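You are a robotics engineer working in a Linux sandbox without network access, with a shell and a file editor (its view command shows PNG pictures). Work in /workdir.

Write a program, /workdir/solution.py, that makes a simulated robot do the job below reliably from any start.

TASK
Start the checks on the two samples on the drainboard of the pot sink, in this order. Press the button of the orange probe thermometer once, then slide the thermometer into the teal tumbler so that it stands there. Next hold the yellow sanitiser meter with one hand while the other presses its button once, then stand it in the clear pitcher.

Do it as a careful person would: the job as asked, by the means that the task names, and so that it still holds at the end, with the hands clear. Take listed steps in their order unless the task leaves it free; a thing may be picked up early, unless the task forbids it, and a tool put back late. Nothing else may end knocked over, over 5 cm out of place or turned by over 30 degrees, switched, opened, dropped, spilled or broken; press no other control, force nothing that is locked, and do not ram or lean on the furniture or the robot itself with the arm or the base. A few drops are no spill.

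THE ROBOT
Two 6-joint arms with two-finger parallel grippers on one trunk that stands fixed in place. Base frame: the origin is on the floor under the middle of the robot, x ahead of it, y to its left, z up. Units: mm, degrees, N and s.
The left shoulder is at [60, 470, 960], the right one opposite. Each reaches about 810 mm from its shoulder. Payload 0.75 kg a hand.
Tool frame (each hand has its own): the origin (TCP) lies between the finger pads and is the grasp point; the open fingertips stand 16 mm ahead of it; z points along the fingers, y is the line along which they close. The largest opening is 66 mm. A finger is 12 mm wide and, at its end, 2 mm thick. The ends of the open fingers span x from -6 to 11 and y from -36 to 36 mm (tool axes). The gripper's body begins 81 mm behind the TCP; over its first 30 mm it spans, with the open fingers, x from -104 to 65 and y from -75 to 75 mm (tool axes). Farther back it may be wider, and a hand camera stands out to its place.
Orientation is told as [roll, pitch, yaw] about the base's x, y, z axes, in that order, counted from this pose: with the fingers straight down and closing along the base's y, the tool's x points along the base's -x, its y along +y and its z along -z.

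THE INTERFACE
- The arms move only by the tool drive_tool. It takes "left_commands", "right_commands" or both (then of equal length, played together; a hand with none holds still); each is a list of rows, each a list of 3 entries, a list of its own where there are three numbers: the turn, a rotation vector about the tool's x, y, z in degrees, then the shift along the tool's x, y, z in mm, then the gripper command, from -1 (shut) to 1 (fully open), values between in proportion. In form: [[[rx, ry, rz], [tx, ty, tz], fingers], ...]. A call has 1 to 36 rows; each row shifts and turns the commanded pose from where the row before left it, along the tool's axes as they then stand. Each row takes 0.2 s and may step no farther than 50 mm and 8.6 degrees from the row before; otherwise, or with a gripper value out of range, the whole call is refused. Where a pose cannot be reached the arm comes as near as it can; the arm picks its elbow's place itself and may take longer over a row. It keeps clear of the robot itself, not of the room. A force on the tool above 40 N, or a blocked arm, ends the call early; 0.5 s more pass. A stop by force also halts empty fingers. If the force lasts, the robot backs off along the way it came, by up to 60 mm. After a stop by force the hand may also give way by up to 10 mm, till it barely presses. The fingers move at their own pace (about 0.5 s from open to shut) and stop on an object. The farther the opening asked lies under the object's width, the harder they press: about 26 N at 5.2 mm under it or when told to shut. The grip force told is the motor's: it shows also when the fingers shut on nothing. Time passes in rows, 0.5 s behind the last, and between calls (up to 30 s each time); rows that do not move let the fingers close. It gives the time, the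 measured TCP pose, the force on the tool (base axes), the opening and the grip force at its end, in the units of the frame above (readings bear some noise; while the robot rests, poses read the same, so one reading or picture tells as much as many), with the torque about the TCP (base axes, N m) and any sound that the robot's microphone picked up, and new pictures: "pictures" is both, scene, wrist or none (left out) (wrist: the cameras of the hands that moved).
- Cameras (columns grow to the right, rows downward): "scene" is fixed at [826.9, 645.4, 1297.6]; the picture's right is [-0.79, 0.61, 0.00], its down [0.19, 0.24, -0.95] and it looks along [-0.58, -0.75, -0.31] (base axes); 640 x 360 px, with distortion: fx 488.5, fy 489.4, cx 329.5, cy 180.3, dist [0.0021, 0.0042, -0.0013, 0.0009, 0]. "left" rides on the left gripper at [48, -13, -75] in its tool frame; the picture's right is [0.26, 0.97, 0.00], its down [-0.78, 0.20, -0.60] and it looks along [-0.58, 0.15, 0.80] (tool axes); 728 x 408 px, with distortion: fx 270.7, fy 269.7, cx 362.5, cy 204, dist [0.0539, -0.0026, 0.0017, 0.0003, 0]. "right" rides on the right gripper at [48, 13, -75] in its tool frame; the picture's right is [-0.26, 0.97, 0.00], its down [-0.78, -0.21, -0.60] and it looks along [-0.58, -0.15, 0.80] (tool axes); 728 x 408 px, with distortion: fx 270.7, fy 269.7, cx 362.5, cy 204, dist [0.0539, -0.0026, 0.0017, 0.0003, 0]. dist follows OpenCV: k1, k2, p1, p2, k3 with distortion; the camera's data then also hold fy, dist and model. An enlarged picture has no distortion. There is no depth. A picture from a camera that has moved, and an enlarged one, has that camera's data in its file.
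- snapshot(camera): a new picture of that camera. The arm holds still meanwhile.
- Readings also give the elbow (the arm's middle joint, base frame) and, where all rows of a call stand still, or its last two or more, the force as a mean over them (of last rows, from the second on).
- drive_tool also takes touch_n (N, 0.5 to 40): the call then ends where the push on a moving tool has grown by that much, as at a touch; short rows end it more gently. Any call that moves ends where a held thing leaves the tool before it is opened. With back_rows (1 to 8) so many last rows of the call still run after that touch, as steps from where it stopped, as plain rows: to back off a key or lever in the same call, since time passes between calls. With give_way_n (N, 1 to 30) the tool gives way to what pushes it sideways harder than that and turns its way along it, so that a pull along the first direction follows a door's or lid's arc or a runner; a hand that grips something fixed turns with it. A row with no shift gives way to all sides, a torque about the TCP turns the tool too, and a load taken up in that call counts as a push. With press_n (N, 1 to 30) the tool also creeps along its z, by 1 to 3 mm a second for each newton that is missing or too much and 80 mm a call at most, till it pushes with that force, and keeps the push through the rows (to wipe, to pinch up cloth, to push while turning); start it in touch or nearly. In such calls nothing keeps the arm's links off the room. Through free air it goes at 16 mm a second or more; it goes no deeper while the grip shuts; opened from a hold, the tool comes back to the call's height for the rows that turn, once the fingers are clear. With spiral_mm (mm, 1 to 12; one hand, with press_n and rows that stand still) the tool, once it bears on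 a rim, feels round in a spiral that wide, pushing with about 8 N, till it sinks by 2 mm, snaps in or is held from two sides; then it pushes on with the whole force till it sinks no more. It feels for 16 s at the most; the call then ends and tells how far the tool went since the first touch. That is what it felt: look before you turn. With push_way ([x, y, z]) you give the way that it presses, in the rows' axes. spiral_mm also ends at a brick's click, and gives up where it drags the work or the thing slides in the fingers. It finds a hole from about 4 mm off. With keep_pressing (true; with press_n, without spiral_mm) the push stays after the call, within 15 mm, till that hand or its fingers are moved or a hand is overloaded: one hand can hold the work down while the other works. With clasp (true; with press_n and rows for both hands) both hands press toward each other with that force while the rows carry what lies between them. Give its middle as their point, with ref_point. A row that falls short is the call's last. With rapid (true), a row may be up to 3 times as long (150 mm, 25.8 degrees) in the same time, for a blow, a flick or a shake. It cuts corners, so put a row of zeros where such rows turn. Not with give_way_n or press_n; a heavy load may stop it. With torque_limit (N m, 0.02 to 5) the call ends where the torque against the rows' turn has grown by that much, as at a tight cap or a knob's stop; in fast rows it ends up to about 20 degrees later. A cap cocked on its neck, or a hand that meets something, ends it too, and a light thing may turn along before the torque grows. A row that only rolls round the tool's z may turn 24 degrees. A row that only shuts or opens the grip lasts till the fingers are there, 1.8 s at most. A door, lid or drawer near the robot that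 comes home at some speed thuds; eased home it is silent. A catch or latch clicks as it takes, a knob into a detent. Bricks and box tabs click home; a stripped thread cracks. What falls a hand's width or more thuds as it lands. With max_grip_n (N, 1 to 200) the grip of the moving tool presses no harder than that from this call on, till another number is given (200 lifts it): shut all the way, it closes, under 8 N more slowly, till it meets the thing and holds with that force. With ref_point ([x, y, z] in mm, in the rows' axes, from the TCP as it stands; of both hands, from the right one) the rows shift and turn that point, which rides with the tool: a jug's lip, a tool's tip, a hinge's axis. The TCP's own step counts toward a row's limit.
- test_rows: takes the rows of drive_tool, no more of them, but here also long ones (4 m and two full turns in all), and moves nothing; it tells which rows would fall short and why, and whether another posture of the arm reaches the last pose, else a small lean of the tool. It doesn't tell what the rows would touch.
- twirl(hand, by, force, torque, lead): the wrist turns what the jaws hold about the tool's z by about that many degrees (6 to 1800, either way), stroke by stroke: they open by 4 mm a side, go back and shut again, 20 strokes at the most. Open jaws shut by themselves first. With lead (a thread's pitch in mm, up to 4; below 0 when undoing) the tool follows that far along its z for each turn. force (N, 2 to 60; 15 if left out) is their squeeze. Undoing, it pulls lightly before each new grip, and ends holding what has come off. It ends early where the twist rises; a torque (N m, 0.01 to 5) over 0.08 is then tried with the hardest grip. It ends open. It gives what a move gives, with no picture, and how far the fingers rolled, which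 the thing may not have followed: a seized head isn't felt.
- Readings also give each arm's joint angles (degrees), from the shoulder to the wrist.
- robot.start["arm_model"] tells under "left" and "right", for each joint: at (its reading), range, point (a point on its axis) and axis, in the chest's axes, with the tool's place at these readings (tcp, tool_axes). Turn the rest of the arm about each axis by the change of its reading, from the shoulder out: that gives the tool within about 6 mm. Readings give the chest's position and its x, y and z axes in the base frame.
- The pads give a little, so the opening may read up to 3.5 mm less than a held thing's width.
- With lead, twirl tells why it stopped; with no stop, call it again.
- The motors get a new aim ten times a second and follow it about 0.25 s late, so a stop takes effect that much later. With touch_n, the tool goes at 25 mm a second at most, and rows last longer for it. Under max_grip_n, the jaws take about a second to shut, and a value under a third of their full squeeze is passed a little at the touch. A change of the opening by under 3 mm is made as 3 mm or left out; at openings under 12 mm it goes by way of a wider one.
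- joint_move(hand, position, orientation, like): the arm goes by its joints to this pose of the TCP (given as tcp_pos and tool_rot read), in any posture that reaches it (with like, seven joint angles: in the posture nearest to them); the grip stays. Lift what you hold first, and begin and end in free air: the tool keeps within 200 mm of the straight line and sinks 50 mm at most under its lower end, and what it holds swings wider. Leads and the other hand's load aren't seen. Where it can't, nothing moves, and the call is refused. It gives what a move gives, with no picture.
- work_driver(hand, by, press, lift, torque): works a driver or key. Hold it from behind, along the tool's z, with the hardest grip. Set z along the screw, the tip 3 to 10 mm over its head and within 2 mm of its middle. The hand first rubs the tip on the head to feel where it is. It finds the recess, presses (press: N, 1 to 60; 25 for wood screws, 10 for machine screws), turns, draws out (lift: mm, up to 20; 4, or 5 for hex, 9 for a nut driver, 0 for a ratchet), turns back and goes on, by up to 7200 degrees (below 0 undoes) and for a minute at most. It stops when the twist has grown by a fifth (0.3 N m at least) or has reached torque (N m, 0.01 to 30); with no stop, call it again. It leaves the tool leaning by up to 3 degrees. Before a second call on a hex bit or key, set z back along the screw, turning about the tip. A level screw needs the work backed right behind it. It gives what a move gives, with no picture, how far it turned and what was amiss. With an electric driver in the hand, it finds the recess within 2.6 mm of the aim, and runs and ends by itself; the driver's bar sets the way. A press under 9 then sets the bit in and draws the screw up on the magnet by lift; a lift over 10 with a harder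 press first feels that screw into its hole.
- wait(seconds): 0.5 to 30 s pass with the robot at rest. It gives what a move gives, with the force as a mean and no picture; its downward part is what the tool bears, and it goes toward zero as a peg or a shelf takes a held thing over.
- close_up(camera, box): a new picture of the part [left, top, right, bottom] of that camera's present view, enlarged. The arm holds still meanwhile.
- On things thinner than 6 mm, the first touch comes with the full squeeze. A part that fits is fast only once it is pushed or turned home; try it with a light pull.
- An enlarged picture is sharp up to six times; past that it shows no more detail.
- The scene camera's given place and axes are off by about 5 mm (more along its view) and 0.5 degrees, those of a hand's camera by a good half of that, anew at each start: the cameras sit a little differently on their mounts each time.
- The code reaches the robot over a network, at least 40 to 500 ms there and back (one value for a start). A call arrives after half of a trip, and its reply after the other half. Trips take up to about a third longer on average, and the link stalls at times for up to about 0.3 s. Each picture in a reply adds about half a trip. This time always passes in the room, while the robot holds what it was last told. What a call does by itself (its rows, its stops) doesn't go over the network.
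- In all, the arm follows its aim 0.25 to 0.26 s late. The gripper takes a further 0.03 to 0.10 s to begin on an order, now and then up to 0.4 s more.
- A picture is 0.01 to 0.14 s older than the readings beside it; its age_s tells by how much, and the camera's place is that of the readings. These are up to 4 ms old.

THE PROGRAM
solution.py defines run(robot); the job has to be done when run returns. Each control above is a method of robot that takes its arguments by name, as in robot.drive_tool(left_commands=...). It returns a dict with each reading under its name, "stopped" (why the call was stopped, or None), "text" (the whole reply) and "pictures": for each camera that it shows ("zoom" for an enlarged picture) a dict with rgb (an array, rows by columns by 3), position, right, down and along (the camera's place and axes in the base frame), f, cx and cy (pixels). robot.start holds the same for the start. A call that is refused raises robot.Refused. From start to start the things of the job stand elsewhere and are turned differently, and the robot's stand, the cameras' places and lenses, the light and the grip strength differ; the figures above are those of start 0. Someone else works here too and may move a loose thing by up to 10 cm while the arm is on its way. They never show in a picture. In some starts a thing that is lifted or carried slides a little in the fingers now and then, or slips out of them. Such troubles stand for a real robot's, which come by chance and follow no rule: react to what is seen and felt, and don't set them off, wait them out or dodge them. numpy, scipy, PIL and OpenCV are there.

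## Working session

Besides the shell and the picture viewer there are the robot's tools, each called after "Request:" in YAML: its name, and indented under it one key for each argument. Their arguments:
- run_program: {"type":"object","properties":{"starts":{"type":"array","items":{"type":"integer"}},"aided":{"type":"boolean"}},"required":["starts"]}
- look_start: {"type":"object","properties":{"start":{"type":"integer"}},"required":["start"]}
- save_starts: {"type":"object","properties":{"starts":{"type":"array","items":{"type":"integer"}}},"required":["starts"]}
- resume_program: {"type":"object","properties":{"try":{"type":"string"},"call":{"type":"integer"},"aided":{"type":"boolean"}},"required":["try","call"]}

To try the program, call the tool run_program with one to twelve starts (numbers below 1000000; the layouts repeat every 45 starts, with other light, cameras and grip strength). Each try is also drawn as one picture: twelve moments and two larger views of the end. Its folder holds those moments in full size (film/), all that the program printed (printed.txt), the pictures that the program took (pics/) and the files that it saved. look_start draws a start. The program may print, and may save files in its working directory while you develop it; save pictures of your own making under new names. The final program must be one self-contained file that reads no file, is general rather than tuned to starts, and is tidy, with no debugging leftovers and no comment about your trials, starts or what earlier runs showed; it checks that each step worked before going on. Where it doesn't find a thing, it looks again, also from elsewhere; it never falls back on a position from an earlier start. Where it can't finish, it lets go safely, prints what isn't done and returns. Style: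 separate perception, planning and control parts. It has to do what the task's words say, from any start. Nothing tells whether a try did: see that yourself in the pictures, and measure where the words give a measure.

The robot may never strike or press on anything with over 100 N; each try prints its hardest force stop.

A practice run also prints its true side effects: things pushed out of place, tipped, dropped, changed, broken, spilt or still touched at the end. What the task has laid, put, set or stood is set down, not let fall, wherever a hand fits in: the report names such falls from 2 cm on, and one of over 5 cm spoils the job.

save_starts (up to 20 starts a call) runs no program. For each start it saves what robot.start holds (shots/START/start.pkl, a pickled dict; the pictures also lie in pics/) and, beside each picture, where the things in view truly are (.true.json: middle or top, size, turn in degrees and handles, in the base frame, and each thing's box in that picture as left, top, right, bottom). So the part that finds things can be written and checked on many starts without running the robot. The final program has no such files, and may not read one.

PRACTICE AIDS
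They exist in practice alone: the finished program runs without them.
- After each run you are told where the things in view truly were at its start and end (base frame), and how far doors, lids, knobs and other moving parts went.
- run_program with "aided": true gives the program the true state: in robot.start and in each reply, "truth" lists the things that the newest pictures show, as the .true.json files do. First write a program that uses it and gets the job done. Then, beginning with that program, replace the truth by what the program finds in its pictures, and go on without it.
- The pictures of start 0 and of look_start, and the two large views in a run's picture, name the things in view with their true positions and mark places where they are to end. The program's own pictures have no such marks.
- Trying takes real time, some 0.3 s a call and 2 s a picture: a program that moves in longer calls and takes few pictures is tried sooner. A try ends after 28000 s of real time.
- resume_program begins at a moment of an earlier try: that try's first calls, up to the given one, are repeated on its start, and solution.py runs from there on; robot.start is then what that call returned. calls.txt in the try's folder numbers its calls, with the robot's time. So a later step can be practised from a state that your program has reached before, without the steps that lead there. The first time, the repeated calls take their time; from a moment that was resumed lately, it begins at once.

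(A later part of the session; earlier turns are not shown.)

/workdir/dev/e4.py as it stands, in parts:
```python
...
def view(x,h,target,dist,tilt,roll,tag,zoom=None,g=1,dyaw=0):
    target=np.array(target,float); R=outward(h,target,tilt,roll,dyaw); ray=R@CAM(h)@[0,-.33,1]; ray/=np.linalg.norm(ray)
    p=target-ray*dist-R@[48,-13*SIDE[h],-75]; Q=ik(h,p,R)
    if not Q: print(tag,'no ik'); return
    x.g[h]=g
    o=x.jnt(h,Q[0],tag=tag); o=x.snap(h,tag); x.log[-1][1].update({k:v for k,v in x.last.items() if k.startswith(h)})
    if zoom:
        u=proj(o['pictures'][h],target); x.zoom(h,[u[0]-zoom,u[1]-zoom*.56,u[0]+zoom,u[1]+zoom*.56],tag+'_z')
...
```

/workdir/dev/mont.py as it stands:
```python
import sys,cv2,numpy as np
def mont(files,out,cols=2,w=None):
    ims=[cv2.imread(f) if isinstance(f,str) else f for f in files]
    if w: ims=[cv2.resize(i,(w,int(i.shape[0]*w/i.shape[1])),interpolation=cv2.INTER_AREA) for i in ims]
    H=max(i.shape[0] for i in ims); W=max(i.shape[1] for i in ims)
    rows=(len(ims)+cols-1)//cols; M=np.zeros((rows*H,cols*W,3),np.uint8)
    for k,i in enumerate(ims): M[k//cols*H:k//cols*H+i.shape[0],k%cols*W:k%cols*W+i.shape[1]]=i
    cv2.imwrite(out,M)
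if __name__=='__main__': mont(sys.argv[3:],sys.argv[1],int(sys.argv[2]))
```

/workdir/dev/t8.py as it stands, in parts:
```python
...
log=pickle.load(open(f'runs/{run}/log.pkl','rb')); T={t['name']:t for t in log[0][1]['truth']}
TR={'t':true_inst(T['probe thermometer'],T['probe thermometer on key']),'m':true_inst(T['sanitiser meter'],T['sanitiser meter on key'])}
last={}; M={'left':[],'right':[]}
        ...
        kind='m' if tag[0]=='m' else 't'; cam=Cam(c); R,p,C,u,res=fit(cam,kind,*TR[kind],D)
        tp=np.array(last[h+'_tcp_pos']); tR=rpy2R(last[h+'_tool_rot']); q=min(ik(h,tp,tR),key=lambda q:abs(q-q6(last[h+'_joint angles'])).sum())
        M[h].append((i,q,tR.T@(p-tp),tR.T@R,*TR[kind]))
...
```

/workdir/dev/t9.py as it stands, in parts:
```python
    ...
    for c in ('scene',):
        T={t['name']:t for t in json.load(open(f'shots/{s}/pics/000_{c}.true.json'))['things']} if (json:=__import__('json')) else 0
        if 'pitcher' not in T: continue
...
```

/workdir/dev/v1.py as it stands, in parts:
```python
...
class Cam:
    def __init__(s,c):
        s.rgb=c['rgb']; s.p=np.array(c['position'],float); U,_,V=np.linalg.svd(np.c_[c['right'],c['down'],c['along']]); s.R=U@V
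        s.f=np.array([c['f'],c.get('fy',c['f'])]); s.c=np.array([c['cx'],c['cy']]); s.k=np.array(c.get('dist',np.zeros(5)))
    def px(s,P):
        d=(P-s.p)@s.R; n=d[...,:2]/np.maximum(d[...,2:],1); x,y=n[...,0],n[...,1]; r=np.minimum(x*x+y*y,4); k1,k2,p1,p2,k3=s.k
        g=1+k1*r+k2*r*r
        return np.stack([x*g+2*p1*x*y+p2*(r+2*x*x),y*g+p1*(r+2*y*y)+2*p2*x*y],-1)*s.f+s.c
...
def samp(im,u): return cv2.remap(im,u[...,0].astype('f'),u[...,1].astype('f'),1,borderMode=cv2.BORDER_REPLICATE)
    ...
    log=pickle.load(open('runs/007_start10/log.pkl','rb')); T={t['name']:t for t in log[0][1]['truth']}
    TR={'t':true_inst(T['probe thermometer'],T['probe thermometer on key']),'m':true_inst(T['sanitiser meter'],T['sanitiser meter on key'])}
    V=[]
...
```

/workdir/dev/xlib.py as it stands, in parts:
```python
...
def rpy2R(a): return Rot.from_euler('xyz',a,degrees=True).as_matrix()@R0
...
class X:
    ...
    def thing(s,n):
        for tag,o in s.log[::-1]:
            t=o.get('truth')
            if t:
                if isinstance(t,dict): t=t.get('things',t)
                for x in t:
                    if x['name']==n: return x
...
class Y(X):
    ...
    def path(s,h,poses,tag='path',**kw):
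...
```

View /workdir/dev/m.png

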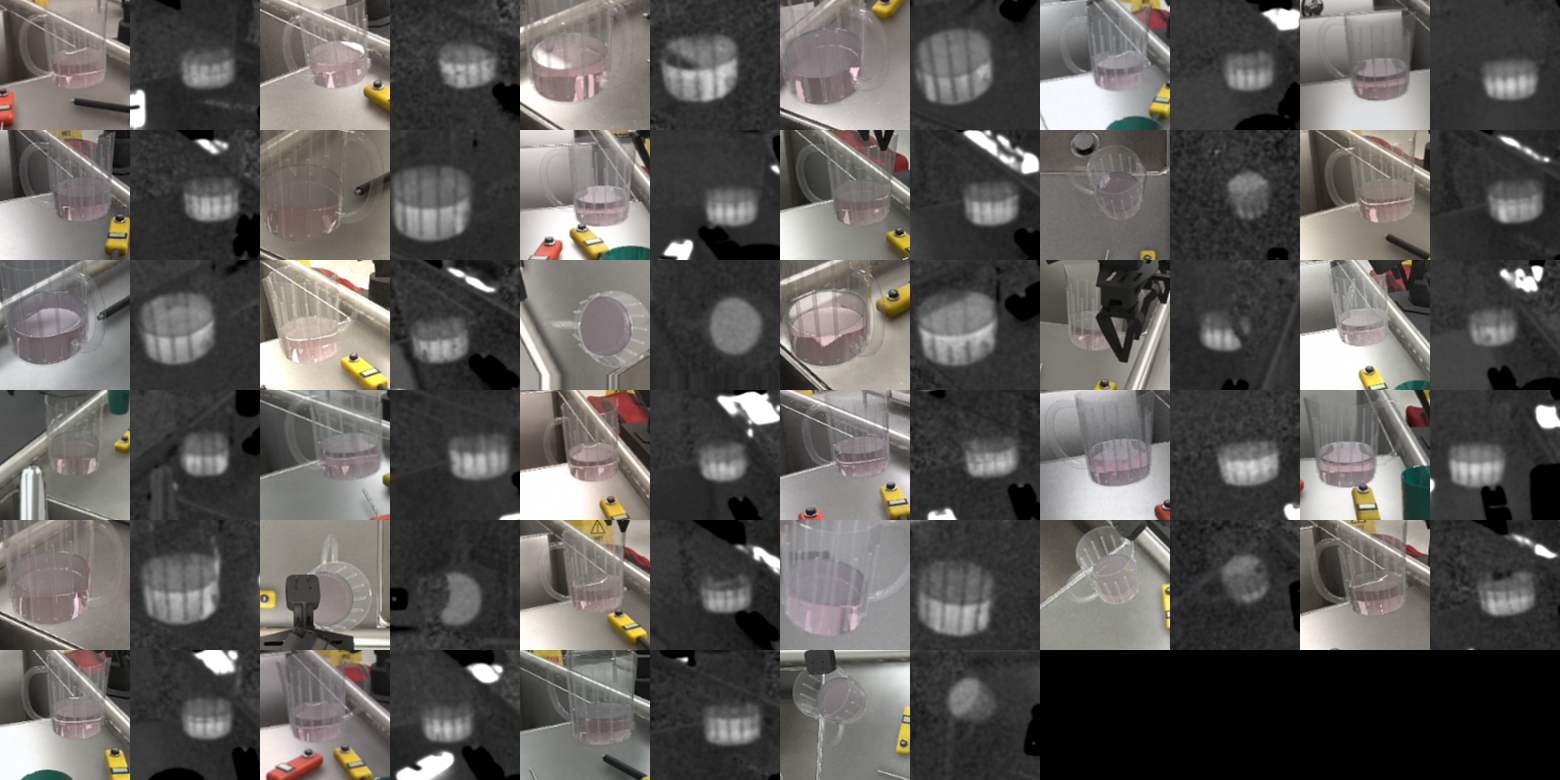

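```bash
mkdir -p /workdir/dev/src; cd /workdir; cat > dev/src/a_model.py <<'E'
"""Start the checks on the two samples on the drainboard.

The thermometer's button is pressed and the thermometer is stood in the tumbler. Then one hand
holds the meter up while the other presses its button, and the meter is stood in the pitcher.

Parts: models, perception, planning, control, job. Units are mm and degrees. A pose is a 4 x 4
matrix in the base frame; most geometric functions also take stacks of poses.
"""
from dataclasses import dataclass
from functools import cached_property
from itertools import product

import cv2
import numpy as np
from scipy.spatial.transform import Rotation

# ======================================================================================
# Models: geometry, the robot and the things
# ======================================================================================

X, Y, Z = 0, 1, 2
UP = np.array([0.0, 0.0, 1.0])


def pose(axes=None, origin=(0, 0, 0)):
    axes, origin = np.eye(3) if axes is None else np.asarray(axes), np.asarray(origin, float)
    T = np.zeros(np.broadcast_shapes(axes.shape[:-2], origin.shape[:-1]) + (4, 4))
    T[..., :3, :3], T[..., :3, 3], T[..., 3, 3] = axes, origin, 1
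    return T


def shift(x=0, y=0, z=0):
    return pose(origin=np.stack(np.broadcast_arrays(x, y, z), -1))


def turn(axis, degrees):
    angle = np.radians(degrees)
    i, j = (axis + 1) % 3, (axis + 2) % 3
    T = np.tile(np.eye(4), np.shape(angle) + (1, 1))
    T[..., i, i] = T[..., j, j] = np.cos(angle)
    T[..., j, i], T[..., i, j] = np.sin(angle), -np.sin(angle)
    return T


def inverse(T):
    axes = np.swapaxes(T[..., :3, :3], -1, -2)
    return pose(axes, -(axes @ T[..., :3, 3:])[..., 0])


def carry(T, points):
    """Points given in the frame T, in the frame that T is given in."""
    return np.asarray(points, float) @ np.swapaxes(T[..., :3, :3], -1, -2) + T[..., None, :3, 3]


def place(T, point=(0, 0, 0)):
    return carry(T, [point])[..., 0, :]


def nudge(T, step):
    """T shifted by step[:3] and turned by the rotation vector step[3:], in its own axes."""
    return T @ pose(Rotation.from_rotvec(step[3:], degrees=True).as_matrix(), step[:3])


def offset(A, B):
    """The step that nudges A into B."""
    T = inverse(A) @ B
    return np.r_[T[:3, 3], Rotation.from_matrix(T[:3, :3]).as_rotvec(degrees=True)]


def length(vectors):
    return np.linalg.norm(vectors, axis=-1)


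def grid(*axes):
    """Every combination of the given values, as one flat array for each axis."""
    return [a.ravel().astype(float) for a in np.meshgrid(*axes, indexing="ij")]


def ring(radius, z, x=0.0, count=24):
    angle = np.linspace(0, 2 * np.pi, count, endpoint=False)
    return np.c_[x + radius * np.cos(angle), radius * np.sin(angle), np.full(count, z)]


def jacobian(function, size, step=0.02):
    return np.stack([(function(e) - function(-e)) / (2 * step) for e in np.eye(size) * step], -1)


# --- The robot ---

SIDE = {"left": 1, "right": -1}
OTHER = {"left": "right", "right": "left"}
UPPER_ARM, FOREARM, HAND_LENGTH = (60.0, 0.0, 300.0), 300.0, 200.0
MAX_OPENING = 66.0
FINGERTIP = (2.0, 0.0, 16.0)


def shoulder(hand):
    return np.array([60.0, 470.0 * SIDE[hand], 960.0])


def arm_frames(hand, q):
    """The frames of the elbow and the tool at the joint angles q."""
    q, side = np.asarray(q, float), SIDE[hand]
    elbow = (shift(*shoulder(hand)) @ turn(Z, -side * q[..., 0]) @ turn(Y, q[..., 1])
             @ shift(*UPPER_ARM) @ turn(Y, q[..., 2]))
    tool = (elbow @ shift(z=FOREARM) @ turn(Z, -side * q[..., 3]) @ turn(Y, q[..., 4])
            @ turn(Z, -side * q[..., 5]) @ shift(z=HAND_LENGTH))
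    return elbow, tool


def tool_pose(hand, q):
    return arm_frames(hand, q)[1]


def joint_angles(hand, tool):
    """The joint angles for a tool pose, with elbow up and wrist bent down; NaN out of reach."""
    wrist = place(tool, (0, 0, -HAND_LENGTH)) - shoulder(hand)
    upper, crook = length(UPPER_ARM), np.arctan2(UPPER_ARM[X], UPPER_ARM[Z])
    cosine = (length(wrist) ** 2 - upper ** 2 - FOREARM ** 2) / (2 * upper * FOREARM)
    bend = np.arccos(np.where(abs(cosine) <= 1, cosine, np.nan))
    heading = np.arctan2(wrist[..., Y], wrist[..., X])
    lean = (np.arctan2(length(wrist[..., :2]), wrist[..., Z])
            - np.arctan2(FOREARM * np.sin(bend), upper + FOREARM * np.cos(bend)))
    M = turn(Y, -np.degrees(lean + bend)) @ turn(Z, -np.degrees(heading)) @ tool
    side = SIDE[hand]
    return np.degrees(np.stack([
        -side * heading, lean - crook, bend + crook,
        -side * np.arctan2(M[..., 1, 2], M[..., 0, 2]), np.arccos(np.clip(M[..., 2, 2], -1, 1)),
        -side * np.arctan2(M[..., 2, 1], -M[..., 2, 0])], -1))


def camera_mount(hand):
    """A hand's camera in its tool frame, as built: axes right, down, along."""
    side = SIDE[hand]
    axes = np.array([[0.256 * side, 0.967, 0.0], [-0.776, 0.206 * side, -0.596],
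                     [-0.577, 0.153 * side, 0.803]]).T
    return pose(Rotation.from_matrix(axes).as_matrix(), (48.3, -13.0 * side, -75.0))


def finger_balls(opening):
    """Balls (x, y, z, radius) that cover the fingers."""
    finger = [(2, 1, 12, 4), (2, 2, 4, 7), (1, 5, -8, 11), (0, 10, -24, 16), (-14, 12, -40, 14),
              (16, 12, -36, 14), (0, 12, -60, 21)]
    return np.array([(x, s * (opening / 2 + y), z, r) for s in (-1, 1) for x, y, z, r in finger])


def body_balls(hand):
    """Balls that cover the gripper's rail, its two camera housings and the wrist."""
    side = SIDE[hand]
    rail = [(x, y, -92, 20) for x in (-13, 13) for y in (-59, -30, 0, 30, 59)]
    housing = [(x, y, z, 23) for x, z in ((-94, -104), (-68, -117)) for y in (-10, 10)]
    camera = [(55, -13 * side, -86, 14), (37, -13 * side, -92, 12)]
    wrist = [(-42, 0, -120, 18), (0, 0, -125, 35), (0, 0, -162, 34), (0, 0, -200, 36)]
    return np.array(rail + housing + camera + wrist, float)


def arm_balls(hand, q, opening):
    """Centres and radii of balls that cover the whole arm: fingers, gripper, links."""
    elbow, tool = arm_frames(hand, q)
    gripper = np.r_[finger_balls(opening), body_balls(hand)]
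    forearm = carry(elbow, [(0, 0, z) for z in range(0, 261, 43)])
    base = shoulder(hand)
    upper = base + (place(elbow) - base)[..., None, :] * np.linspace(0.1, 0.85, 5)[:, None]
    centres = np.concatenate([carry(tool, gripper[:, :3]), forearm, upper], -2)
    return centres, np.r_[gripper[:, 3], [36] * 7, [48] * 5]


FINGER_BALL_COUNT = len(finger_balls(0))


def finger_hulls(opening):
    """For each finger, points whose convex hull just contains it."""
    sections = [(16.5, -5, 9, 3), (-20, -22, 20, 17), (-36, -28, 32, 23), (-72, -28, 24, 26)]
    return [np.array([(x, s * (opening / 2 + y), z) for z, low, high, outer in sections
                      for x in (low, high) for y in (-0.5, outer)]) for s in (-1, 1)]


# --- The things ---

BOARD_Z = 893.0

# An instrument's frame lies in the middle of its body: x runs from the probe to the button's
# end, z out of the face with the button and the display.
BODY = np.array([60.0, 19.0, 11.0])
KEY_TOP = (35.0, 0.0, 23.0)
DISPLAY_X = -25.0

# A vessel's frame lies in the middle of its foot, z up; the pitcher's handle is on its x.
VESSEL_FLOOR = 4.0


@dataclass(frozen=True)
class Shape:
    """A convex part. colour is 1 where it has the thing's colour, -1 where it is a patch
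    without that colour, and 0 where it only hides other outlines."""
    points: np.ndarray
    colour: int
    samples: int


@dataclass(frozen=True)
class Instrument:
    name: str
    colour: str
    tip_x: float
    probe_radius: float

    @cached_property
    def shapes(self):
        a, b = np.radians(grid(range(0, 91, 18), range(0, 91, 18)))
        corner = BODY - (8, 8, 8.3) + 8 * np.c_[np.cos(a) * np.cos(b), np.sin(a) * np.cos(b), np.sin(b)]
        body = np.concatenate([corner * signs for signs in product((-1, 1), repeat=3)])
        x, top = KEY_TOP[X], KEY_TOP[Z]
        bezel = np.r_[ring(10.4, 11, x), ring(10.4, 15.2, x)]
        key = np.r_[ring(7.7, 12, x), ring(7.7, top - 1.8, x), ring(6.2, top - 0.3, x)]
        display = np.c_[tuple(grid((DISPLAY_X - 10.3, DISPLAY_X + 10.3), (-17, 17), (10.5, 12.4)))]
        radius = self.probe_radius + 1
        probe = np.r_[ring(radius, -BODY[X] + 1), ring(radius, self.tip_x)][:, ::-1]
        return [Shape(body, 1, 120), Shape(bezel, -1, 30), Shape(key, -1, 24),
                Shape(display, -1, 40), Shape(probe, 0, 0)]

    @cached_property
    def balls(self):
        body = [(x, y, 0, 13) for x in (-49, -25, 0, 25, 49) for y in (-8, 8)]
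        radius = self.probe_radius + 1
        probe = [(x, 0, 0, radius) for x in np.linspace(self.tip_x + radius, -70, 7)]
        return np.array(body + probe + [(KEY_TOP[X], 0, 15, 9)], float)


@dataclass(frozen=True)
class Vessel:
    name: str
    colour: str
    radius: float
    height: float
    coloured: tuple

    @cached_property
    def shapes(self):
        return [Shape(np.concatenate([ring(r, z, count=36) for r, z in self.coloured]), 1, 100)]


THERMOMETER = Instrument("thermometer", "orange", tip_x=-175.0, probe_radius=2.0)
METER = Instrument("meter", "yellow", tip_x=-183.0, probe_radius=6.5)
TUMBLER = Vessel("tumbler", "teal", radius=38.0, height=125.0, coloured=((28.5, 1), (38, 125)))
PITCHER = Vessel("pitcher", "pink", radius=64.0, height=167.0, coloured=((51, 4), (54, 54)))
THINGS = (THERMOMETER, METER, TUMBLER, PITCHER)


E
cat > dev/t10.py <<'E'
import sys,pickle; sys.path.insert(0,'dev/src'); sys.path.insert(0,'dev')
from a_model import *
from v1 import Cam, mont, rpy2R, samp
from scipy.optimize import least_squares
np.set_printoptions(precision=1,suppress=True,linewidth=200)
V=[]
for s in range(35):
    d=pickle.load(open(f'shots/{s}/start.pkl','rb'))
    for h in SIDE:
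        c=Cam(d['pictures'][h]); T=inverse(pose(rpy2R(d[h+'_tool_rot']),d[h+'_tcp_pos']))@pose(c.R,c.p); c.R=T[:3,:3]; c.p=T[:3,3]
        c.g=cv2.GaussianBlur(np.log(c.rgb.max(2).astype('f')+20),(0,0),1); V.append((h,c,d[h+'_gripper_width']))
print(np.mean([offset(camera_mount(h),pose(c.R,c.p)) for h,c,w in V if h=='left'],0),np.std([c.p*[1,SIDE[h],1] for h,c,w in V],0))
c=V[8][1]
def back(u,z):
    r=c.R@np.r_[(np.array(u)-c.c)/c.f/(1+.054*(((np.array(u)-c.c)/c.f)**2).sum()),1]; return c.p+r*(z-c.p[2])/r[2]
near=np.array([back((200,128.5),-8),back((283,124),16),back((281,151),16),back((240,230),-16)])
far=np.array([back((468,290),-20),back((449,190),16),back((461,170),16),back((540,226),-8)])
print(near,far)
def pts(L,h):
    t=np.linspace(.12,.88,8)[:,None]; P=[];Q=[]
    for line in L:
        for a,b in zip(line,line[1:]): P.append(a+(b-a)*t); Q.append(a+(b-a)*(t+.02))
    m=np.array([1,SIDE[h],1]); return np.vstack(P)*m,np.vstack(Q)*m
def match(h,c,L,sh,rad):
    P,Q=pts(L,h); u=c.px(P-sh); d=c.px(Q-sh)-u; d/=length(d)[:,None]; n=np.c_[d[:,1],-d[:,0]]*SIDE[h]
    t=np.arange(-rad,rad+.1,.5); v=samp(c.g,u[:,None]+t[None,:,None]*n[:,None]); g=v[:,4:]-v[:,:-4]; k=g.argmax(1)
    return u+t[k+2,None]*n,n,g.max(1)>.25
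L=np.array([near,far]); S=np.zeros((len(V),3))
for it,rad in enumerate((20,12,6,4,3,3)):
    M=[]
    for i,(h,c,w) in enumerate(V):
        u,n,ok=match(h,c,L,S[i],rad); P,_=pts(L,h)
        r=least_squares(lambda x:np.r_[((c.px(P-x)-u)*n).sum(1)*ok,x/5],S[i],loss='cauchy',f_scale=rad/5); S[i]=r.x; M.append((u,n,ok,(abs(r.fun[:-3])[ok]<1).sum()))
    good=[i for i in range(len(V)) if M[i][3]>(10 if it<2 else 32)]
    Sm=np.array([S[i]*[1,SIDE[V[i][0]],1] for i in good]).mean(0)
    S-=np.array([Sm*[1,SIDE[v[0]],1] for v in V]); L=L-Sm
    def f(x):
        l=L.copy(); l[...,:2]+=x.reshape(2,4,2)
        return np.r_[np.concatenate([((V[i][1].px(pts(l,V[i][0])[0]-S[i])-M[i][0])*M[i][1]).sum(1)*M[i][2] for i in good]),x]
    r=least_squares(f,np.zeros(16),loss='cauchy'); L[...,:2]+=r.x.reshape(2,4,2); print(len(good),np.median(abs(r.fun)),Sm,S[good].std(0))
print(L.round(1).tolist()); print([m[3] for m in M])
print('corr',[np.corrcoef([S[i][k] for i in good],[(V[i][1].p-place(camera_mount(V[i][0])))[k] for i in good])[0,1].round(2) for k in range(3)])
ims=[]
for i in (8,9):
    h,c,w=V[i]; im=c.rgb[...,::-1].copy()
    for l in L: cv2.polylines(im,[(c.px(l*[1,SIDE[h],1]-S[i])*16).astype('i')],False,(0,255,255),1,16,4)
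    for H in finger_hulls(w): cv2.polylines(im,[cv2.convexHull(c.px(H-S[i]).clip(-3000,3000).astype('i'))],True,(255,255,0))
    ims.append(im)
mont(ims,'dev/m.png')
E
python3 dev/t10.py
```

```text
[ 0.2  0.4 -0.2 -0.  -0.   0. ] [0.7 0.7 0.4]
[[ 13.3 -46.4  -8. ]
 [  9.7 -31.2  16. ]
 [ -0.7 -31.1  16. ]
 [-11.8 -34.3 -16. ]] [[-16.   39.7 -20. ]
 [ -0.7  35.9  16. ]
 [  8.9  36.2  16. ]
 [  6.8  57.   -8. ]]
65 0.28366572613557106 [ 1.   2.1 -1.4] [2.2 1.8 2.9]
69 0.20145832332738234 [0.  0.2 0.1] [2.3 2.  2.8]
58 0.12370266985708918 [ 0.  -0.1  0. ] [2.3 1.9 3. ]
59 0.0674997657847819 [-0.1 -0.   0. ] [2.3 1.9 2.9]
57 0.06196174100241931 [-0.1  0.1  0.1] [2.3 1.9 2.9]
59 0.056384501633243746 [ 0.1 -0.1 -0.1] [2.3 1.9 2.9]
[[[11.3, -49.7, -6.8], [8.5, -33.6, 17.2], [-2.1, -33.5, 17.2], [-15.7, -37.4, -14.8]], [[-15.9, 37.6, -18.8], [-2.2, 33.4, 17.2], [8.2, 33.4, 17.2], [12.7, 45.8, -6.8]]]
[np.int64(46), np.int64(45), np.int64(42), np.int64(44), np.int64(41), np.int64(46), np.int64(40), np.int64(45), np.int64(38), np.int64(40), np.int64(39), np.int64(33), np.int64(33), np.int64(46), np.int64(29), np.int64(48), np.int64(41), np.int64(47), np.int64(43), np.int64(48), np.int64(16), np.int64(48), np.int64(32), np.int64(47), np.int64(31), np.int64(47), np.int64(44), np.int64(47), np.int64(33), np.int64(47), np.int64(19), np.int64(48), np.int64(42), np.int64(44), np.int64(26), np.int64(47), np.int64(33), np.int64(48), np.int64(43), np.int64(47), np.int64(27), np.int64(47), np.int64(45), np.int64(48), np.int64(42), np.int64(43), np.int64(43), np.int64(44), np.int64(46), np.int64(48), np.int64(41), np.int64(46), np.int64(27), np.int64(27), np.int64(36), np.int64(47), np.int64(40), np.int64(46), np.int64(8), np.int64(43), np.int64(44), np.int64(40), np.int64(41), np.int64(44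), np.int64(46), np.int64(42), np.int64(39), np.int64(47), np.int64(28), np.int64(45)]
corr [np.float64(-0.34), np.float64(-0.34), np.float64(-0.25)]
```

View /workdir/dev/m.png

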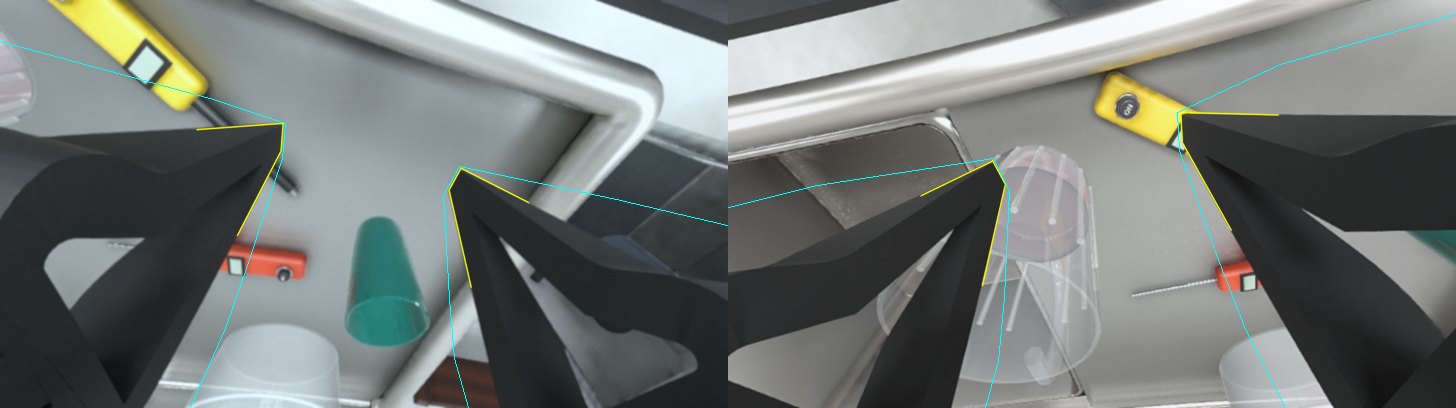

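```bash
cd /workdir; python3 - <<'E'
s=open('dev/src/a_model.py').read()
a=s.index('def finger_hulls'); b=s.index('# --- The things ---')
s=s[:a]+'''def finger_hulls(opening):
    """Sets of points whose convex hulls just contain the fingers."""
    blade = [(16.5, -2.5, 10, 1.5), (-21, -18, 16, 17)]
    root = [(-20, -18, 16, 17), (-29, -24, 28, 22), (-72, -28, 24, 26)]
    return [np.array([(x, s * (opening / 2 + y), z) for z, low, high, outer in sections
                      for x in (low, high) for y in (-0.5, outer)])
            for s in (-1, 1) for sections in (blade, root)]


def finger_outlines(hand):
    """The outlines of the open fingertips as the hand's camera sees them, in the tool frame."""
    near = [(11.9, -49.1, -8), (9.0, -33.3, 16), (-1.4, -33.2, 16), (-14.4, -36.9, -16)]
    far = [(-14.5, 36.5, -20), (-1.5, 32.8, 16), (8.7, 32.8, 16), (13.3, 44.8, -8)]
    return (np.array([near, far]) * (1, SIDE[hand], 1))[:, ::SIDE[hand]]


'''+s[b:]
s=s.replace("FINGERTIP = (2.0, 0.0, 16.0)","FINGERTIP = (3.7, 0.0, 16.0)").replace("finger = [(2, 1, 12, 4), (2, 2, 4, 7), (1, 5, -8, 11)","finger = [(3.5, 1, 12, 4), (3, 2, 4, 7), (1, 5, -8, 11)")
s=s.replace('''VESSEL_FLOOR = 4.0
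''','''VESSEL_FLOOR = 4.0
HANDLE = np.array([(64, 0, 143), (90, 0, 143), (109, 0, 132), (119, 0, 112), (121, 0, 85),
                   (115, 0, 57), (99, 0, 33), (80, 0, 24), (60, 0, 22)], float)
''')
open('dev/src/a_model.py','w').write(s)
E
cat > dev/src/b_see.py <<'E'
# ======================================================================================
# Perception
# ======================================================================================

SEARCH_AREA = np.array([(180.0, -620.0), (820.0, 520.0)])
COLOUR_LEVEL = {"orange": 35.0, "yellow": 35.0, "teal": 10.0, "pink": 2.2}


class View:
    """A picture with its lens, its camera's pose and a mask of what the robot hides."""

    def __init__(self, picture, camera_pose):
        self.rgb, self.pose = picture["rgb"], camera_pose
        self.focal = np.array([picture["f"], picture.get("fy", picture["f"])])
        self.centre = np.array([picture["cx"], picture["cy"]])
        self.distortion = np.array(picture.get("dist", np.zeros(5)), float)
        self.size = np.array(self.rgb.shape[1::-1])
        self.hidden = np.zeros(self.rgb.shape[:2], np.uint8)
        self._colours = {}

    def depth(self, points):
        return (points - place(self.pose)) @ self.pose[:3, Z]

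    def scale(self, point):
        """Pixels per mm at a point."""
        return self.focal[0] / max(self.depth(point), 20.0)

    def pixels(self, points):
        local = (points - place(self.pose)) @ self.pose[:3, :3]
        depth = np.maximum(local[..., Z], 1.0)
        x, y = local[..., X] / depth, local[..., Y] / depth
        k1, k2, p1, p2, _ = self.distortion
        r2 = np.minimum(x * x + y * y, 4.0)
        radial = 1 + k1 * r2 + k2 * r2 * r2
        return np.stack([x * radial + 2 * p1 * x * y + p2 * (r2 + 2 * x * x),
                         y * radial + 2 * p2 * x * y + p1 * (r2 + 2 * y * y)], -1) * self.focal + self.centre

    def rays(self, pixels):
        plain = (np.asarray(pixels, float).reshape(-1, 1, 2) - self.centre) / self.focal
        plain = cv2.undistortPoints(plain, np.eye(3), self.distortion).reshape(-1, 2)
        return np.c_[plain, np.ones(len(plain))] @ self.pose[:3, :3].T

    def on_level(self, pixels, z):
        """Where the rays through the pixels meet the height z (far off if they never do)."""
        rays, origin = self.rays(pixels), place(self.pose)
        return origin + rays * ((z - origin[Z]) / np.minimum(rays[:, Z], -1e-3))[:, None]

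    def sample(self, image, pixels):
        flat = np.asarray(pixels, np.float32).reshape(-1, 2)
        padded = np.resize(flat, (len(flat) // 1000 + 1, 1000, 2))
        values = cv2.remap(image, padded, None, cv2.INTER_LINEAR, borderMode=cv2.BORDER_REPLICATE)
        return values.ravel()[:len(flat)].reshape(np.shape(pixels)[:-1])

    def shows(self, pixels):
        framed = ((pixels > 2) & (pixels < self.size - 3)).all(-1)
        return framed & (self.sample(self.hidden, pixels) == 0)

    def paint(self, mask, points, value=1):
        corners = np.clip(self.pixels(points), -4000, 4000).astype(np.float32)
        cv2.fillConvexPoly(mask, np.round(cv2.convexHull(corners) * 8).astype(np.int32), value, shift=3)

    def hide_hull(self, points):
        if self.depth(points).max() > 10:
            self.paint(self.hidden, points)

    def hide_balls(self, centres, radii):
        rim = ring(1, 0, count=12) @ self.pose[:3, :3].T
        for centre, radius in zip(centres, radii):
            if self.depth(centre) > radius:
                self.hide_hull(centre + rim * radius)

    @cached_property
    def balanced(self):
        """The picture with its colour cast taken out; the steel around is taken as grey."""
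        image = cv2.GaussianBlur(self.rgb.astype(np.float32), (0, 0), 0.8)
        some = image[::4, ::4].reshape(-1, 3)
        tint = some / (some.mean(1, keepdims=True) + 1e-3)
        greyish = (some.mean(1) > 50) & (some.max(1) < 248) & (abs(tint - 1).max(1) < 0.2)
        return image / np.median(tint[greyish], 0) if greyish.sum() > 50 else image

    @cached_property
    def lightness(self):
        return np.log(self.balanced.max(2) + 20)

    def colour(self, name):
        """How strong a colour is at each pixel, and a mask of the pixels that have it."""
        if name not in self._colours:
            image = cv2.GaussianBlur(self.balanced, (0, 0), 1.2) if name == "pink" else self.balanced
            r, g, b = cv2.split(image)
            if name == "orange":
                strength = r - g
                member = (strength > 0.25 * r) & (abs(g - b) < 0.6 * strength)
            elif name == "yellow":
                strength = np.minimum(r, 1.15 * g) - b
                member = (strength > 0.3 * g) & (r > 0.9 * g) & (g - b > r - g)
            elif name == "teal":
                strength = np.minimum(g - r, 0.3 * g)
                member = (strength > 0.15 * g) & (b > r + 0.3 * strength) & (b < g + 0.4 * strength)
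            else:
                tint = 100 * np.minimum((r + b) / 2 - g, 2.5 * (b - g)) / (g + 20)
                member = (tint < 20) & (r < 1.45 * g) & (g > 45)
                strength = np.clip(tint, 0, 5) * member
            self._colours[name] = strength, (member & (strength > COLOUR_LEVEL[name])).astype(np.uint8)
        return self._colours[name]


@dataclass
class Sighting:
    """A thing's pose as one picture shows it; the covariance is in the thing's own axes."""
    pose: np.ndarray
    covariance: np.ndarray
    quality: float


# --- Fitting a model's outlines to the edges in a picture ---

def outline(view, thing, T):
    """Model points on the thing's colour edges, and normals that point out of the colour."""
    images = [view.pixels(carry(T, s.points)).astype(np.float32) for s in thing.shapes]
    orders = [cv2.convexHull(image, returnPoints=False).ravel() for image in images]
    hulls = [image[order] for image, order in zip(images, orders)]
    face_shown = place(inverse(T), place(view.pose))[Z] > BODY[Z] + 5
    points, normals = [], []
    for index, (shape, order, hull) in enumerate(zip(thing.shapes, orders, hulls)):
        if shape.colour == 0 or (shape.colour < 0 and not face_shown):
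            continue
        sides = np.roll(hull, -1, 0) - hull
        ends = np.cumsum(length(sides) + 1e-6)
        along = np.linspace(0, ends[-1], shape.samples, endpoint=False)
        side = np.searchsorted(ends, along, side="right")
        share = (1 - (ends[side] - along) / (length(sides[side]) + 1e-6))[:, None]
        pixels = hull[side] + share * sides[side]
        keep = np.ones(len(pixels), bool)
        for other, other_hull in enumerate(hulls):
            if other != index:
                inside = np.array([cv2.pointPolygonTest(other_hull, (float(u), float(v)), True)
                                   for u, v in pixels])
                keep &= inside > 2.5 if other == 0 else inside < -1.5
        corners = shape.points[order]
        points.append((corners[side] * (1 - share) + np.roll(corners, -1, 0)[side] * share)[keep])
        normal = sides[side][:, ::-1] * (1, -1) * shape.colour
        normals.append((normal / (length(normal)[:, None] + 1e-6))[keep])
    return np.concatenate(points), np.concatenate(normals)


def find_edges(view, image, pixels, normals, reach):
    """The place and size of the steepest fall of the image along each normal, within reach."""
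    steps = np.arange(-np.ceil(reach) - 1.5, np.ceil(reach) + 1.6, 0.5)
    values = view.sample(image, pixels[:, None] + steps[:, None] * normals[:, None])
    fall, steps = values[:, :-6] - values[:, 6:], steps[3:-3]
    best = np.clip((fall * (1 - 0.3 * (steps / steps[-1]) ** 2)).argmax(1), 1, len(steps) - 2)
    before, peak, after = (fall[np.arange(len(fall)), best + k] for k in (-1, 0, 1))
    fraction = np.clip((before - after) / np.minimum(before - 2 * peak + after, -1e-6), -2, 2) / 4
    return pixels + (steps[best] + fraction)[:, None] * normals, peak


def robust_step(misses, slopes, tolerance, prior_miss, prior_spread):
    """One reweighted least-squares step, and the information matrix that goes with it."""
    weights = 1 / (1 + (misses / tolerance) ** 2) / (3 * max(tolerance, 0.5)) ** 2
    information = slopes.T * weights @ slopes + np.diag(1 / prior_spread ** 2)
    pull = slopes.T @ (weights * misses) + prior_miss / prior_spread ** 2
    return -np.linalg.solve(information, pull), information


def overlap(view, thing, T):
    """How well the model's coloured area and the picture's agree, from 0 to 1."""
    member = view.colour(thing.colour)[1] > 0
    model = np.zeros_like(view.hidden)
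    view.paint(model, carry(T, thing.shapes[0].points))
    margin = 2 * int(5 * view.scale(place(T))) + 3
    near = cv2.dilate(model, np.ones((margin, margin), np.uint8)) > 0
    if place(inverse(T), place(view.pose))[Z] > BODY[Z]:
        for shape in thing.shapes:
            if shape.colour < 0:
                view.paint(model, carry(T, shape.points), 0)
    known = near & (member | (view.hidden == 0))
    return (known & member & (model > 0)).sum() / max((known & (member | (model > 0))).sum(), 1)


def fit_pose(view, thing, start, spread):
    """Refine a pose, known to within spread, on the picture's colour edges."""
    strength, member = view.colour(thing.colour)
    T, scale = start, view.scale(place(start))
    blur = 2.0 if thing is PITCHER else 1.0
    for reach in (10, 7, 4, 3, 2, 2):
        points, normals = outline(view, thing, T)
        pixels = view.pixels(carry(T, points))
        shown = view.shows(pixels) & view.shows(pixels + 2 * normals)
        if shown.sum() < 25:
            return None
        points, normals, pixels = points[shown], normals[shown], pixels[shown]
        edges, fall = find_edges(view, strength, pixels, normals, max(3, blur * reach * scale))
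        good = fall > max(0.25 * np.percentile(fall, 80), 0.2 * COLOUR_LEVEL[thing.colour])
        good &= view.shows(edges + 2 * normals)
        if good.sum() < 20:
            return None
        tolerance = blur * max(0.5, reach * scale / 5)

        def misses(step):
            return ((view.pixels(carry(nudge(T, step), points[good])) - edges[good]) * normals[good]).sum(1)

        for _ in range(2):
            step, information = robust_step(misses(np.zeros(6)), jacobian(misses, 6), tolerance,
                                            offset(start, T), spread)
            T = nudge(T, step)
    support = (abs(misses(np.zeros(6))) < 2.5 * tolerance).sum() / len(points)
    return Sighting(T, np.linalg.inv(information) + model_doubt(view, thing, T),
                    support * overlap(view, thing, T))


def model_doubt(view, thing, T):
    """The part of a fit's covariance that comes from the model and not from the pixels."""
    sight = place(inverse(T), place(view.pose))
    range_share, across, angle = {PITCHER: (0.06, 2.5, 8.0), TUMBLER: (0.02, 1.0, 2.5)}.get(
        thing, (0.008, 0.5, 1.2))
    covariance = np.diag(np.repeat([across, angle], 3) ** 2)
    covariance[:3, :3] += np.outer(sight, sight) * range_share ** 2
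    return covariance


def fit_camera_shift(view, hand):
    """How far a hand's camera sits off its given mount, from the outline of the open fingers.
    The view's pose is that mount in the tool frame."""
    lines = finger_outlines(hand)
    share = np.linspace(0.12, 0.88, 8)[:, None, None, None]
    points = (lines[:, :-1] + share * np.diff(lines, axis=1)).reshape(-1, 3)
    ahead = (lines[:, :-1] + (share + 0.02) * np.diff(lines, axis=1)).reshape(-1, 3)
    normals = (view.pixels(ahead) - view.pixels(points))[:, ::-1] * (1, -1)
    normals /= length(normals)[:, None]
    moved = np.zeros(3)
    for reach in (24, 16, 10, 6, 3, 3):
        edges, fall = find_edges(view, -view.lightness, view.pixels(points - moved), normals, reach)
        good = fall > 0.25

        def misses(step):
            return ((view.pixels(points[good] - moved - step) - edges[good]) * normals[good]).sum(1)

        for _ in range(3):
            moved = moved + robust_step(misses(np.zeros(3)), jacobian(misses, 3), reach / 5,
                                        moved, np.full(3, 20.0))[0]
    return moved, (abs(misses(np.zeros(3))) < 1).sum() / len(points)


# --- Searching ---

def coloured_at(view, thing, poses, points):
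    """For each pose, the share of the model points that show the thing's colour; a hidden
    point counts half."""
    pixels = view.pixels(carry(poses, points))
    framed = ((pixels > 0) & (pixels < view.size - 1)).all(-1)
    member = view.sample(view.colour(thing.colour)[1], pixels) * framed
    return np.where((member == 0) & ~view.shows(pixels), 0.5, member).mean(-1)


def likeness(view, thing, poses, pixels):
    """A quick score for each pose: does the model explain these coloured pixels, and no more?"""
    if isinstance(thing, Vessel):
        (low_radius, low), (high_radius, high) = thing.coloured
        levels = np.linspace(low, high, 5)
        radii = np.linspace(low_radius, high_radius, 5)
        spots = np.array([view.on_level(pixels, BOARD_Z + z)[:, :2] for z in levels])
        apart = length(spots - place(poses)[:, None, None, :2])
        explained = (apart < radii[:, None] + 3).any(1).mean(-1)
        points = np.concatenate([ring(0.8 * r, z, count=8) for r, z in zip(radii, levels)])
        return explained + coloured_at(view, thing, poses, points)
    back = inverse(poses)
    origin = place(back, place(view.pose))[:, None]
    rays = view.rays(pixels) @ np.swapaxes(back[:, :3, :3], 1, 2) + 1e-9
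    ends = np.stack([(-BODY - origin) / rays, (BODY - origin) / rays])
    explained = (ends.min(0).max(-1) < ends.max(0).min(-1)).mean(-1)
    plain = [(x, y, 9) for x in (-52, -42, -8, 4, 16, 53) for y in (-11, 0, 11)]
    patches = [(DISPLAY_X + x, y, 12) for x in (-5, 5) for y in (-9, 9)] + [KEY_TOP, (35, 0, 17)] * 2
    patched = np.where(origin[:, 0, Z] > BODY[Z] + 5, 1 - coloured_at(view, thing, poses, patches), 0.4)
    return explained + coloured_at(view, thing, poses, plain) + 0.5 * patched


def coloured_pixels(view, thing, around, radius):
    """A sample of the clearly coloured pixels whose rays pass near a point."""
    strength, member = view.colour(thing.colour)
    pixels = np.argwhere(member)[:, ::-1]
    if len(pixels) < 20:
        return None
    pixels = pixels[::len(pixels) // 3000 + 1]
    rays = view.rays(pixels)
    pixels = pixels[length(np.cross(rays / length(rays)[:, None], around - place(view.pose))) < radius]
    if len(pixels) < 20:
        return None
    values = strength[pixels[:, 1], pixels[:, 0]]
    pixels = pixels[values > 0.45 * np.percentile(values, 90)]
    return pixels[np.linspace(0, len(pixels) - 1, 90).astype(int)]


def best_fit(view, thing, poses, spread, tries=3):
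    """Fit from the most promising of the given poses and return the best sighting, if any."""
    pixels = coloured_pixels(view, thing, place(poses).mean(0), 100)
    if pixels is None:
        return None
    scores, sightings = likeness(view, thing, poses, pixels), []
    probes = np.array([(-60, 0, 0), (60, 0, 0), (0, 0, 25)]) * isinstance(thing, Instrument)
    for _ in range(tries):
        start = poses[scores.argmax()]
        sightings.append(fit_pose(view, thing, start, spread))
        if sightings[-1] and sightings[-1].quality > 0.8:
            break
        scores[length(carry(poses, probes) - carry(start, probes)).max(-1) < 20] = -1
    best = max(filter(None, sightings), key=lambda s: s.quality, default=None)
    return best if best and best.quality > (0.3 if thing is PITCHER else 0.45) else None


def resting_poses(thing, point):
    """Poses in which a thing may rest on the board near a point."""
    if isinstance(thing, Vessel):
        x, y = grid(range(-48, 49, 6), range(-48, 49, 6))
        return shift(point[X] + x, point[Y] + y, BOARD_Z)
    yaw, x, y = grid(range(0, 360, 10), range(-48, 49, 8), range(-16, 17, 8))
    return shift(point[X], point[Y], BOARD_Z + BODY[Z]) @ turn(Z, yaw) @ shift(x, y)


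def find_on_board(view, thing):
    """Search the whole picture for a thing that rests on the board."""
    count, _, stats, centres = cv2.connectedComponentsWithStats(view.colour(thing.colour)[1])
    height = np.mean([z for _, z in thing.coloured]) if isinstance(thing, Vessel) else 16
    spread = np.array([30, 30, 20, 5, 5, 20 if isinstance(thing, Instrument) else 1], float)
    seeds, best = [], None
    for blob in 1 + np.argsort(-stats[1:, cv2.CC_STAT_AREA])[:12]:
        point = view.on_level(centres[blob], BOARD_Z + height)[0]
        area = stats[blob, cv2.CC_STAT_AREA] / view.scale(point) ** 2
        in_area = ((point[:2] > SEARCH_AREA[0]) & (point[:2] < SEARCH_AREA[1])).all()
        if not in_area or not 400 < area < 30000 or any(length(point - s) < 45 for s in seeds):
            continue
        seeds.append(point)
        found = best_fit(view, thing, resting_poses(thing, point), spread)
        if found and (best is None or found.quality > best.quality):
            best = found
        if len(seeds) == 4 or (best and best.quality > 0.75):
            break
    return best


E
cat > dev/t11.py <<'E'
import sys,pickle,json,time; sys.path.insert(0,'dev')
exec(open('dev/src/a_model.py').read()+open('dev/src/b_see.py').read())
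from mont import mont
np.set_printoptions(precision=1,suppress=True,linewidth=200)
def given(c): return pose(Rotation.from_matrix(np.c_[c['right'],c['down'],c['along']]).as_matrix(),c['position'])
def truth_poses(ts):
    T={t['name']:t for t in ts}; o={}
    for th,n,k in ((THERMOMETER,'probe thermometer',57.5),(METER,'sanitiser meter',61.5)):
        if n in T and n+' on key' in T:
            d=np.subtract(T[n+' on key']['centre'],T[n]['centre']); o[th]=shift(*T[n]['centre'])@turn(Z,np.degrees(np.arctan2(d[1],d[0])))@shift(k)
    if 'tumbler' in T: o[TUMBLER]=shift(*T['tumbler']['centre'][:2],BOARD_Z)
    if 'pitcher' in T: o[PITCHER]=shift(*T['pitcher']['centre'][:2],BOARD_Z)@turn(Z,T['pitcher']['yaw'])@shift(-32)
    return o
def start_truth(s): return truth_poses(sum((json.load(open(f'shots/{s}/pics/000_{c}.true.json'))['things'] for c in ('scene','left','right')),[]))
if __name__=='__main__':
  for s in range(35):
    d=pickle.load(open(f'shots/{s}/start.pkl','rb')); TR=start_truth(s); c=d['pictures']['scene']; v=View(c,given(c)); t0=time.time()
    for h in SIDE:
        C,r=arm_balls(h,np.delete(d[h+'_joint angles'],2),66); v.hide_balls(C,r+4)
    print(s,end=' ')
    for th in (TUMBLER,PITCHER,THERMOMETER,METER):
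        g=find_on_board(v,th)
        if g and th is TUMBLER: v.hide_hull(carry(g.pose,th.shapes[0].points))
        if not g: print(f'| {th.name[:4]} NONE',end=' '); continue
        e=(place(g.pose)-place(TR[th])) if th in TR else np.zeros(3)
        print(f'| {th.name[:4]} {g.quality:.2f}',*e.round().astype(int),f'y{offset(TR[th],g.pose)[5]:.0f}' if isinstance(th,Instrument) else '',end=' ')
    print(round(time.time()-t0,1),[(round(fit_camera_shift(View(d['pictures'][h],camera_mount(h)),h)[1],1)).item() for h in SIDE])
E
python3 dev/t11.py
```

```text
0 | tumb 0.89 5 3 4  | pitc 0.64 12 22 12  | ther 0.83 -3 -17 -4 y0 | mete 0.70 -6 -9 -3 y1 0.5 [1.0, 1.0]
1 | tumb 0.86 -1 -6 3  | pitc 0.76 -7 -12 -6  | ther 0.83 -11 -14 -5 y1 | mete 0.83 -15 -18 -7 y-0 0.4 [0.9, 1.0]
2 | tumb 0.89 -3 -5 -3  | pitc 0.85 7 -7 6  | ther 0.89 -11 12 -10 y2 | mete 0.88 -12 12 -10 y1 0.3 [0.9, 0.9]
3 | tumb 0.89 6 -10 8  | pitc 0.91 12 -8 12  | ther 0.87 -3 0 -2 y-1 | mete 0.81 -9 -4 -2 y-1 0.3 [0.8, 0.9]
4 | tumb 0.81 2 2 1  | pitc 0.89 -1 -4 -6  | ther 0.84 0 -19 -13 y-0 | mete 0.71 -3 -12 -6 y1 0.7 [0.9, 0.9]
5 | tumb 0.55 2 -1 -8  | pitc 0.90 8 32 -2  | ther 0.90 0 -14 -18 y0 | mete 0.72 6 7 -6 y-1 0.7 [0.8, 0.9]
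6 | tumb 0.84 3 6 5  | pitc 0.60 3 10 7  | ther 0.83 -1 -2 -1 y-0 | mete 0.72 -5 -8 -4 y0 0.8 [0.8, 1.0]
7 | tumb 0.89 6 -30 5  | pitc 0.87 8 -23 9  | ther 0.75 -5 5 -11 y1 | mete 0.73 0 -13 -1 y-0 0.5 [0.8, 1.0]
8 | tumb 0.67 4 8 -4  | pitc 0.85 4 30 -1  | ther 0.81 1 -4 -11 y1 | mete 0.66 1 1 -10 y-1 0.4 [1.0, 1.0]
9 | tumb 0.90 -4 -9 -8  | pitc 0.69 4 6 1  | ther 0.80 -5 -19 -13 y1 | mete 0.78 -2 -9 -6 y-1 0.8 [1.0, 1.0]
10 | tumb 0.78 -4 -7 24  | pitc 0.73 -1 -10 -2  | ther 0.87 -1 -12 -10 y-1 | mete 0.77 -2 -11 -10 y0 0.6 [0.6, 1.0]
11 | tumb 0.80 4 13 2  | pitc 0.60 1 29 8  | ther 0.84 -5 2 -5 y-1 | mete 0.61 -3 9 -2 y-2 0.6 [0.6, 1.0]
12 | tumb 0.92 10 -24 9  | pitc 0.91 4 -12 6  | ther 0.85 -4 0 -7 y0 | mete 0.74 -5 -3 -4 y0 0.5 [0.7, 1.0]
13 | tumb 0.87 5 2 1  | pitc 0.73 11 20 5  | ther 0.84 -2 -15 -14 y1 | mete 0.81 1 -3 -6 y-0 0.7 [1.0, 1.0]
14 | tumb 0.85 6 -2 14  | pitc 0.91 5 0 -14  | ther 0.84 8 1 -8 y-0 | mete 0.79 7 4 -9 y-1 0.4 [0.7, 1.0]
15 | tumb 0.90 6 -15 5  | pitc 0.90 11 -16 10  | ther 0.79 -4 -2 -4 y1 | mete 0.79 -4 -5 -3 y1 0.6 [0.6, 1.0]
16 | tumb 0.87 -1 -2 -2  | pitc 0.62 -3 2 -2  | ther 0.82 0 -6 -6 y-0 | mete 0.79 4 -25 -19 y-0 0.5 [0.9, 1.0]
17 | tumb 0.76 7 -5 1  | pitc 0.86 14 5 0  | ther 0.48 6 -13 -10 y1 | mete 0.75 7 -17 -9 y1 0.7 [0.6, 1.0]
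18 | tumb 0.90 16 -13 11  | pitc 0.77 7 2 2  | ther 0.59 4 18 -8 y2 | mete 0.62 3 11 -3 y-0 0.7 [0.8, 1.0]
19 | tumb 0.84 -9 8 7  | pitc 0.77 -14 11 5  | ther 0.82 -22 -5 -3 y-1 | mete 0.57 -27 -7 -4 y-0 0.6 [0.9, 1.0]
20 | tumb 0.85 7 1 -2  | pitc 0.79 14 20 2  | ther 0.87 8 -3 -12 y1 | mete 0.80 4 -9 -14 y0 0.6 [0.6, 1.0]
21 | tumb 0.67 -1 3 6  | pitc 0.69 -3 5 7  | ther 0.80 -11 -18 -6 y0 | mete 0.71 -13 -14 -3 y-0 0.8 [1.0, 1.0]
22 | tumb 0.68 1 -13 -2  | pitc 0.93 10 14 5  | ther 0.77 0 -22 -11 y1 | mete 0.66 -1 -30 -12 y1 0.8 [0.9, 1.0]
23 | tumb 0.87 8 -1 1  | pitc 0.94 6 5 1  | ther 0.85 6 -25 -10 y0 | mete 0.73 2 -29 -14 y-1 0.5 [0.9, 1.0]
24 | tumb 0.91 11 -15 14  | pitc 0.89 15 -10 12  | ther 0.92 2 10 0 y2 | mete 0.87 1 11 2 y1 0.3 [1.0, 1.0]
25 | tumb 0.88 14 15 14  | pitc 0.89 3 2 0  | ther 0.87 7 1 -1 y-0 | mete 0.85 5 2 0 y-0 0.3 [0.9, 1.0]
26 | tumb 0.61 2 1 8  | pitc 0.91 0 0 0  | ther 0.88 3 -9 -4 y-0 | mete 0.78 -2 -28 -9 y1 0.8 [0.7, 0.6]
27 | tumb 0.74 7 2 -1  | pitc 0.54 19 32 2  | ther 0.84 4 -16 -14 y2 | mete 0.71 5 -2 -7 y-0 0.6 [0.9, 1.0]
28 | tumb 0.91 -4 -23 11  | pitc 0.65 3 -6 -2  | ther 0.58 8 11 -7 y-1 | mete 0.85 1 -2 0 y0 0.7 [0.9, 1.0]
29 | tumb 0.71 3 -5 13  | pitc 0.74 0 -3 1  | ther 0.81 -2 -9 -7 y0 | mete 0.76 -1 -6 -1 y-0 0.8 [0.3, 0.9]
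30 | tumb 0.91 10 -2 -4  | pitc 0.65 18 21 2  | ther 0.83 2 -21 -17 y0 | mete 0.77 5 -9 -9 y-0 0.7 [1.0, 0.9]
31 | tumb 0.90 5 1 8  | pitc 0.86 6 5 9  | ther 0.85 3 -16 -5 y0 | mete 0.77 -6 -24 -7 y1 0.4 [1.0, 0.9]
32 | tumb 0.75 -11 -2 2  | pitc 0.67 -18 -15 -9  | ther 0.82 -19 -26 -10 y-1 | mete 0.64 -21 -20 -7 y-0 0.4 [1.0, 1.0]
33 | tumb 0.82 -2 2 3  | pitc 0.65 -3 3 4  | ther 0.85 -11 -15 -7 y-0 | mete 0.66 -7 -1 0 y-0 0.4 [0.9, 1.0]
34 | tumb 0.78 -21 -8 20  | pitc 0.73 -13 -20 -14  | ther 0.85 -9 -13 -11 y0 | mete 0.82 -10 -16 -12 y-0 0.5 [0.9, 0.9]
```

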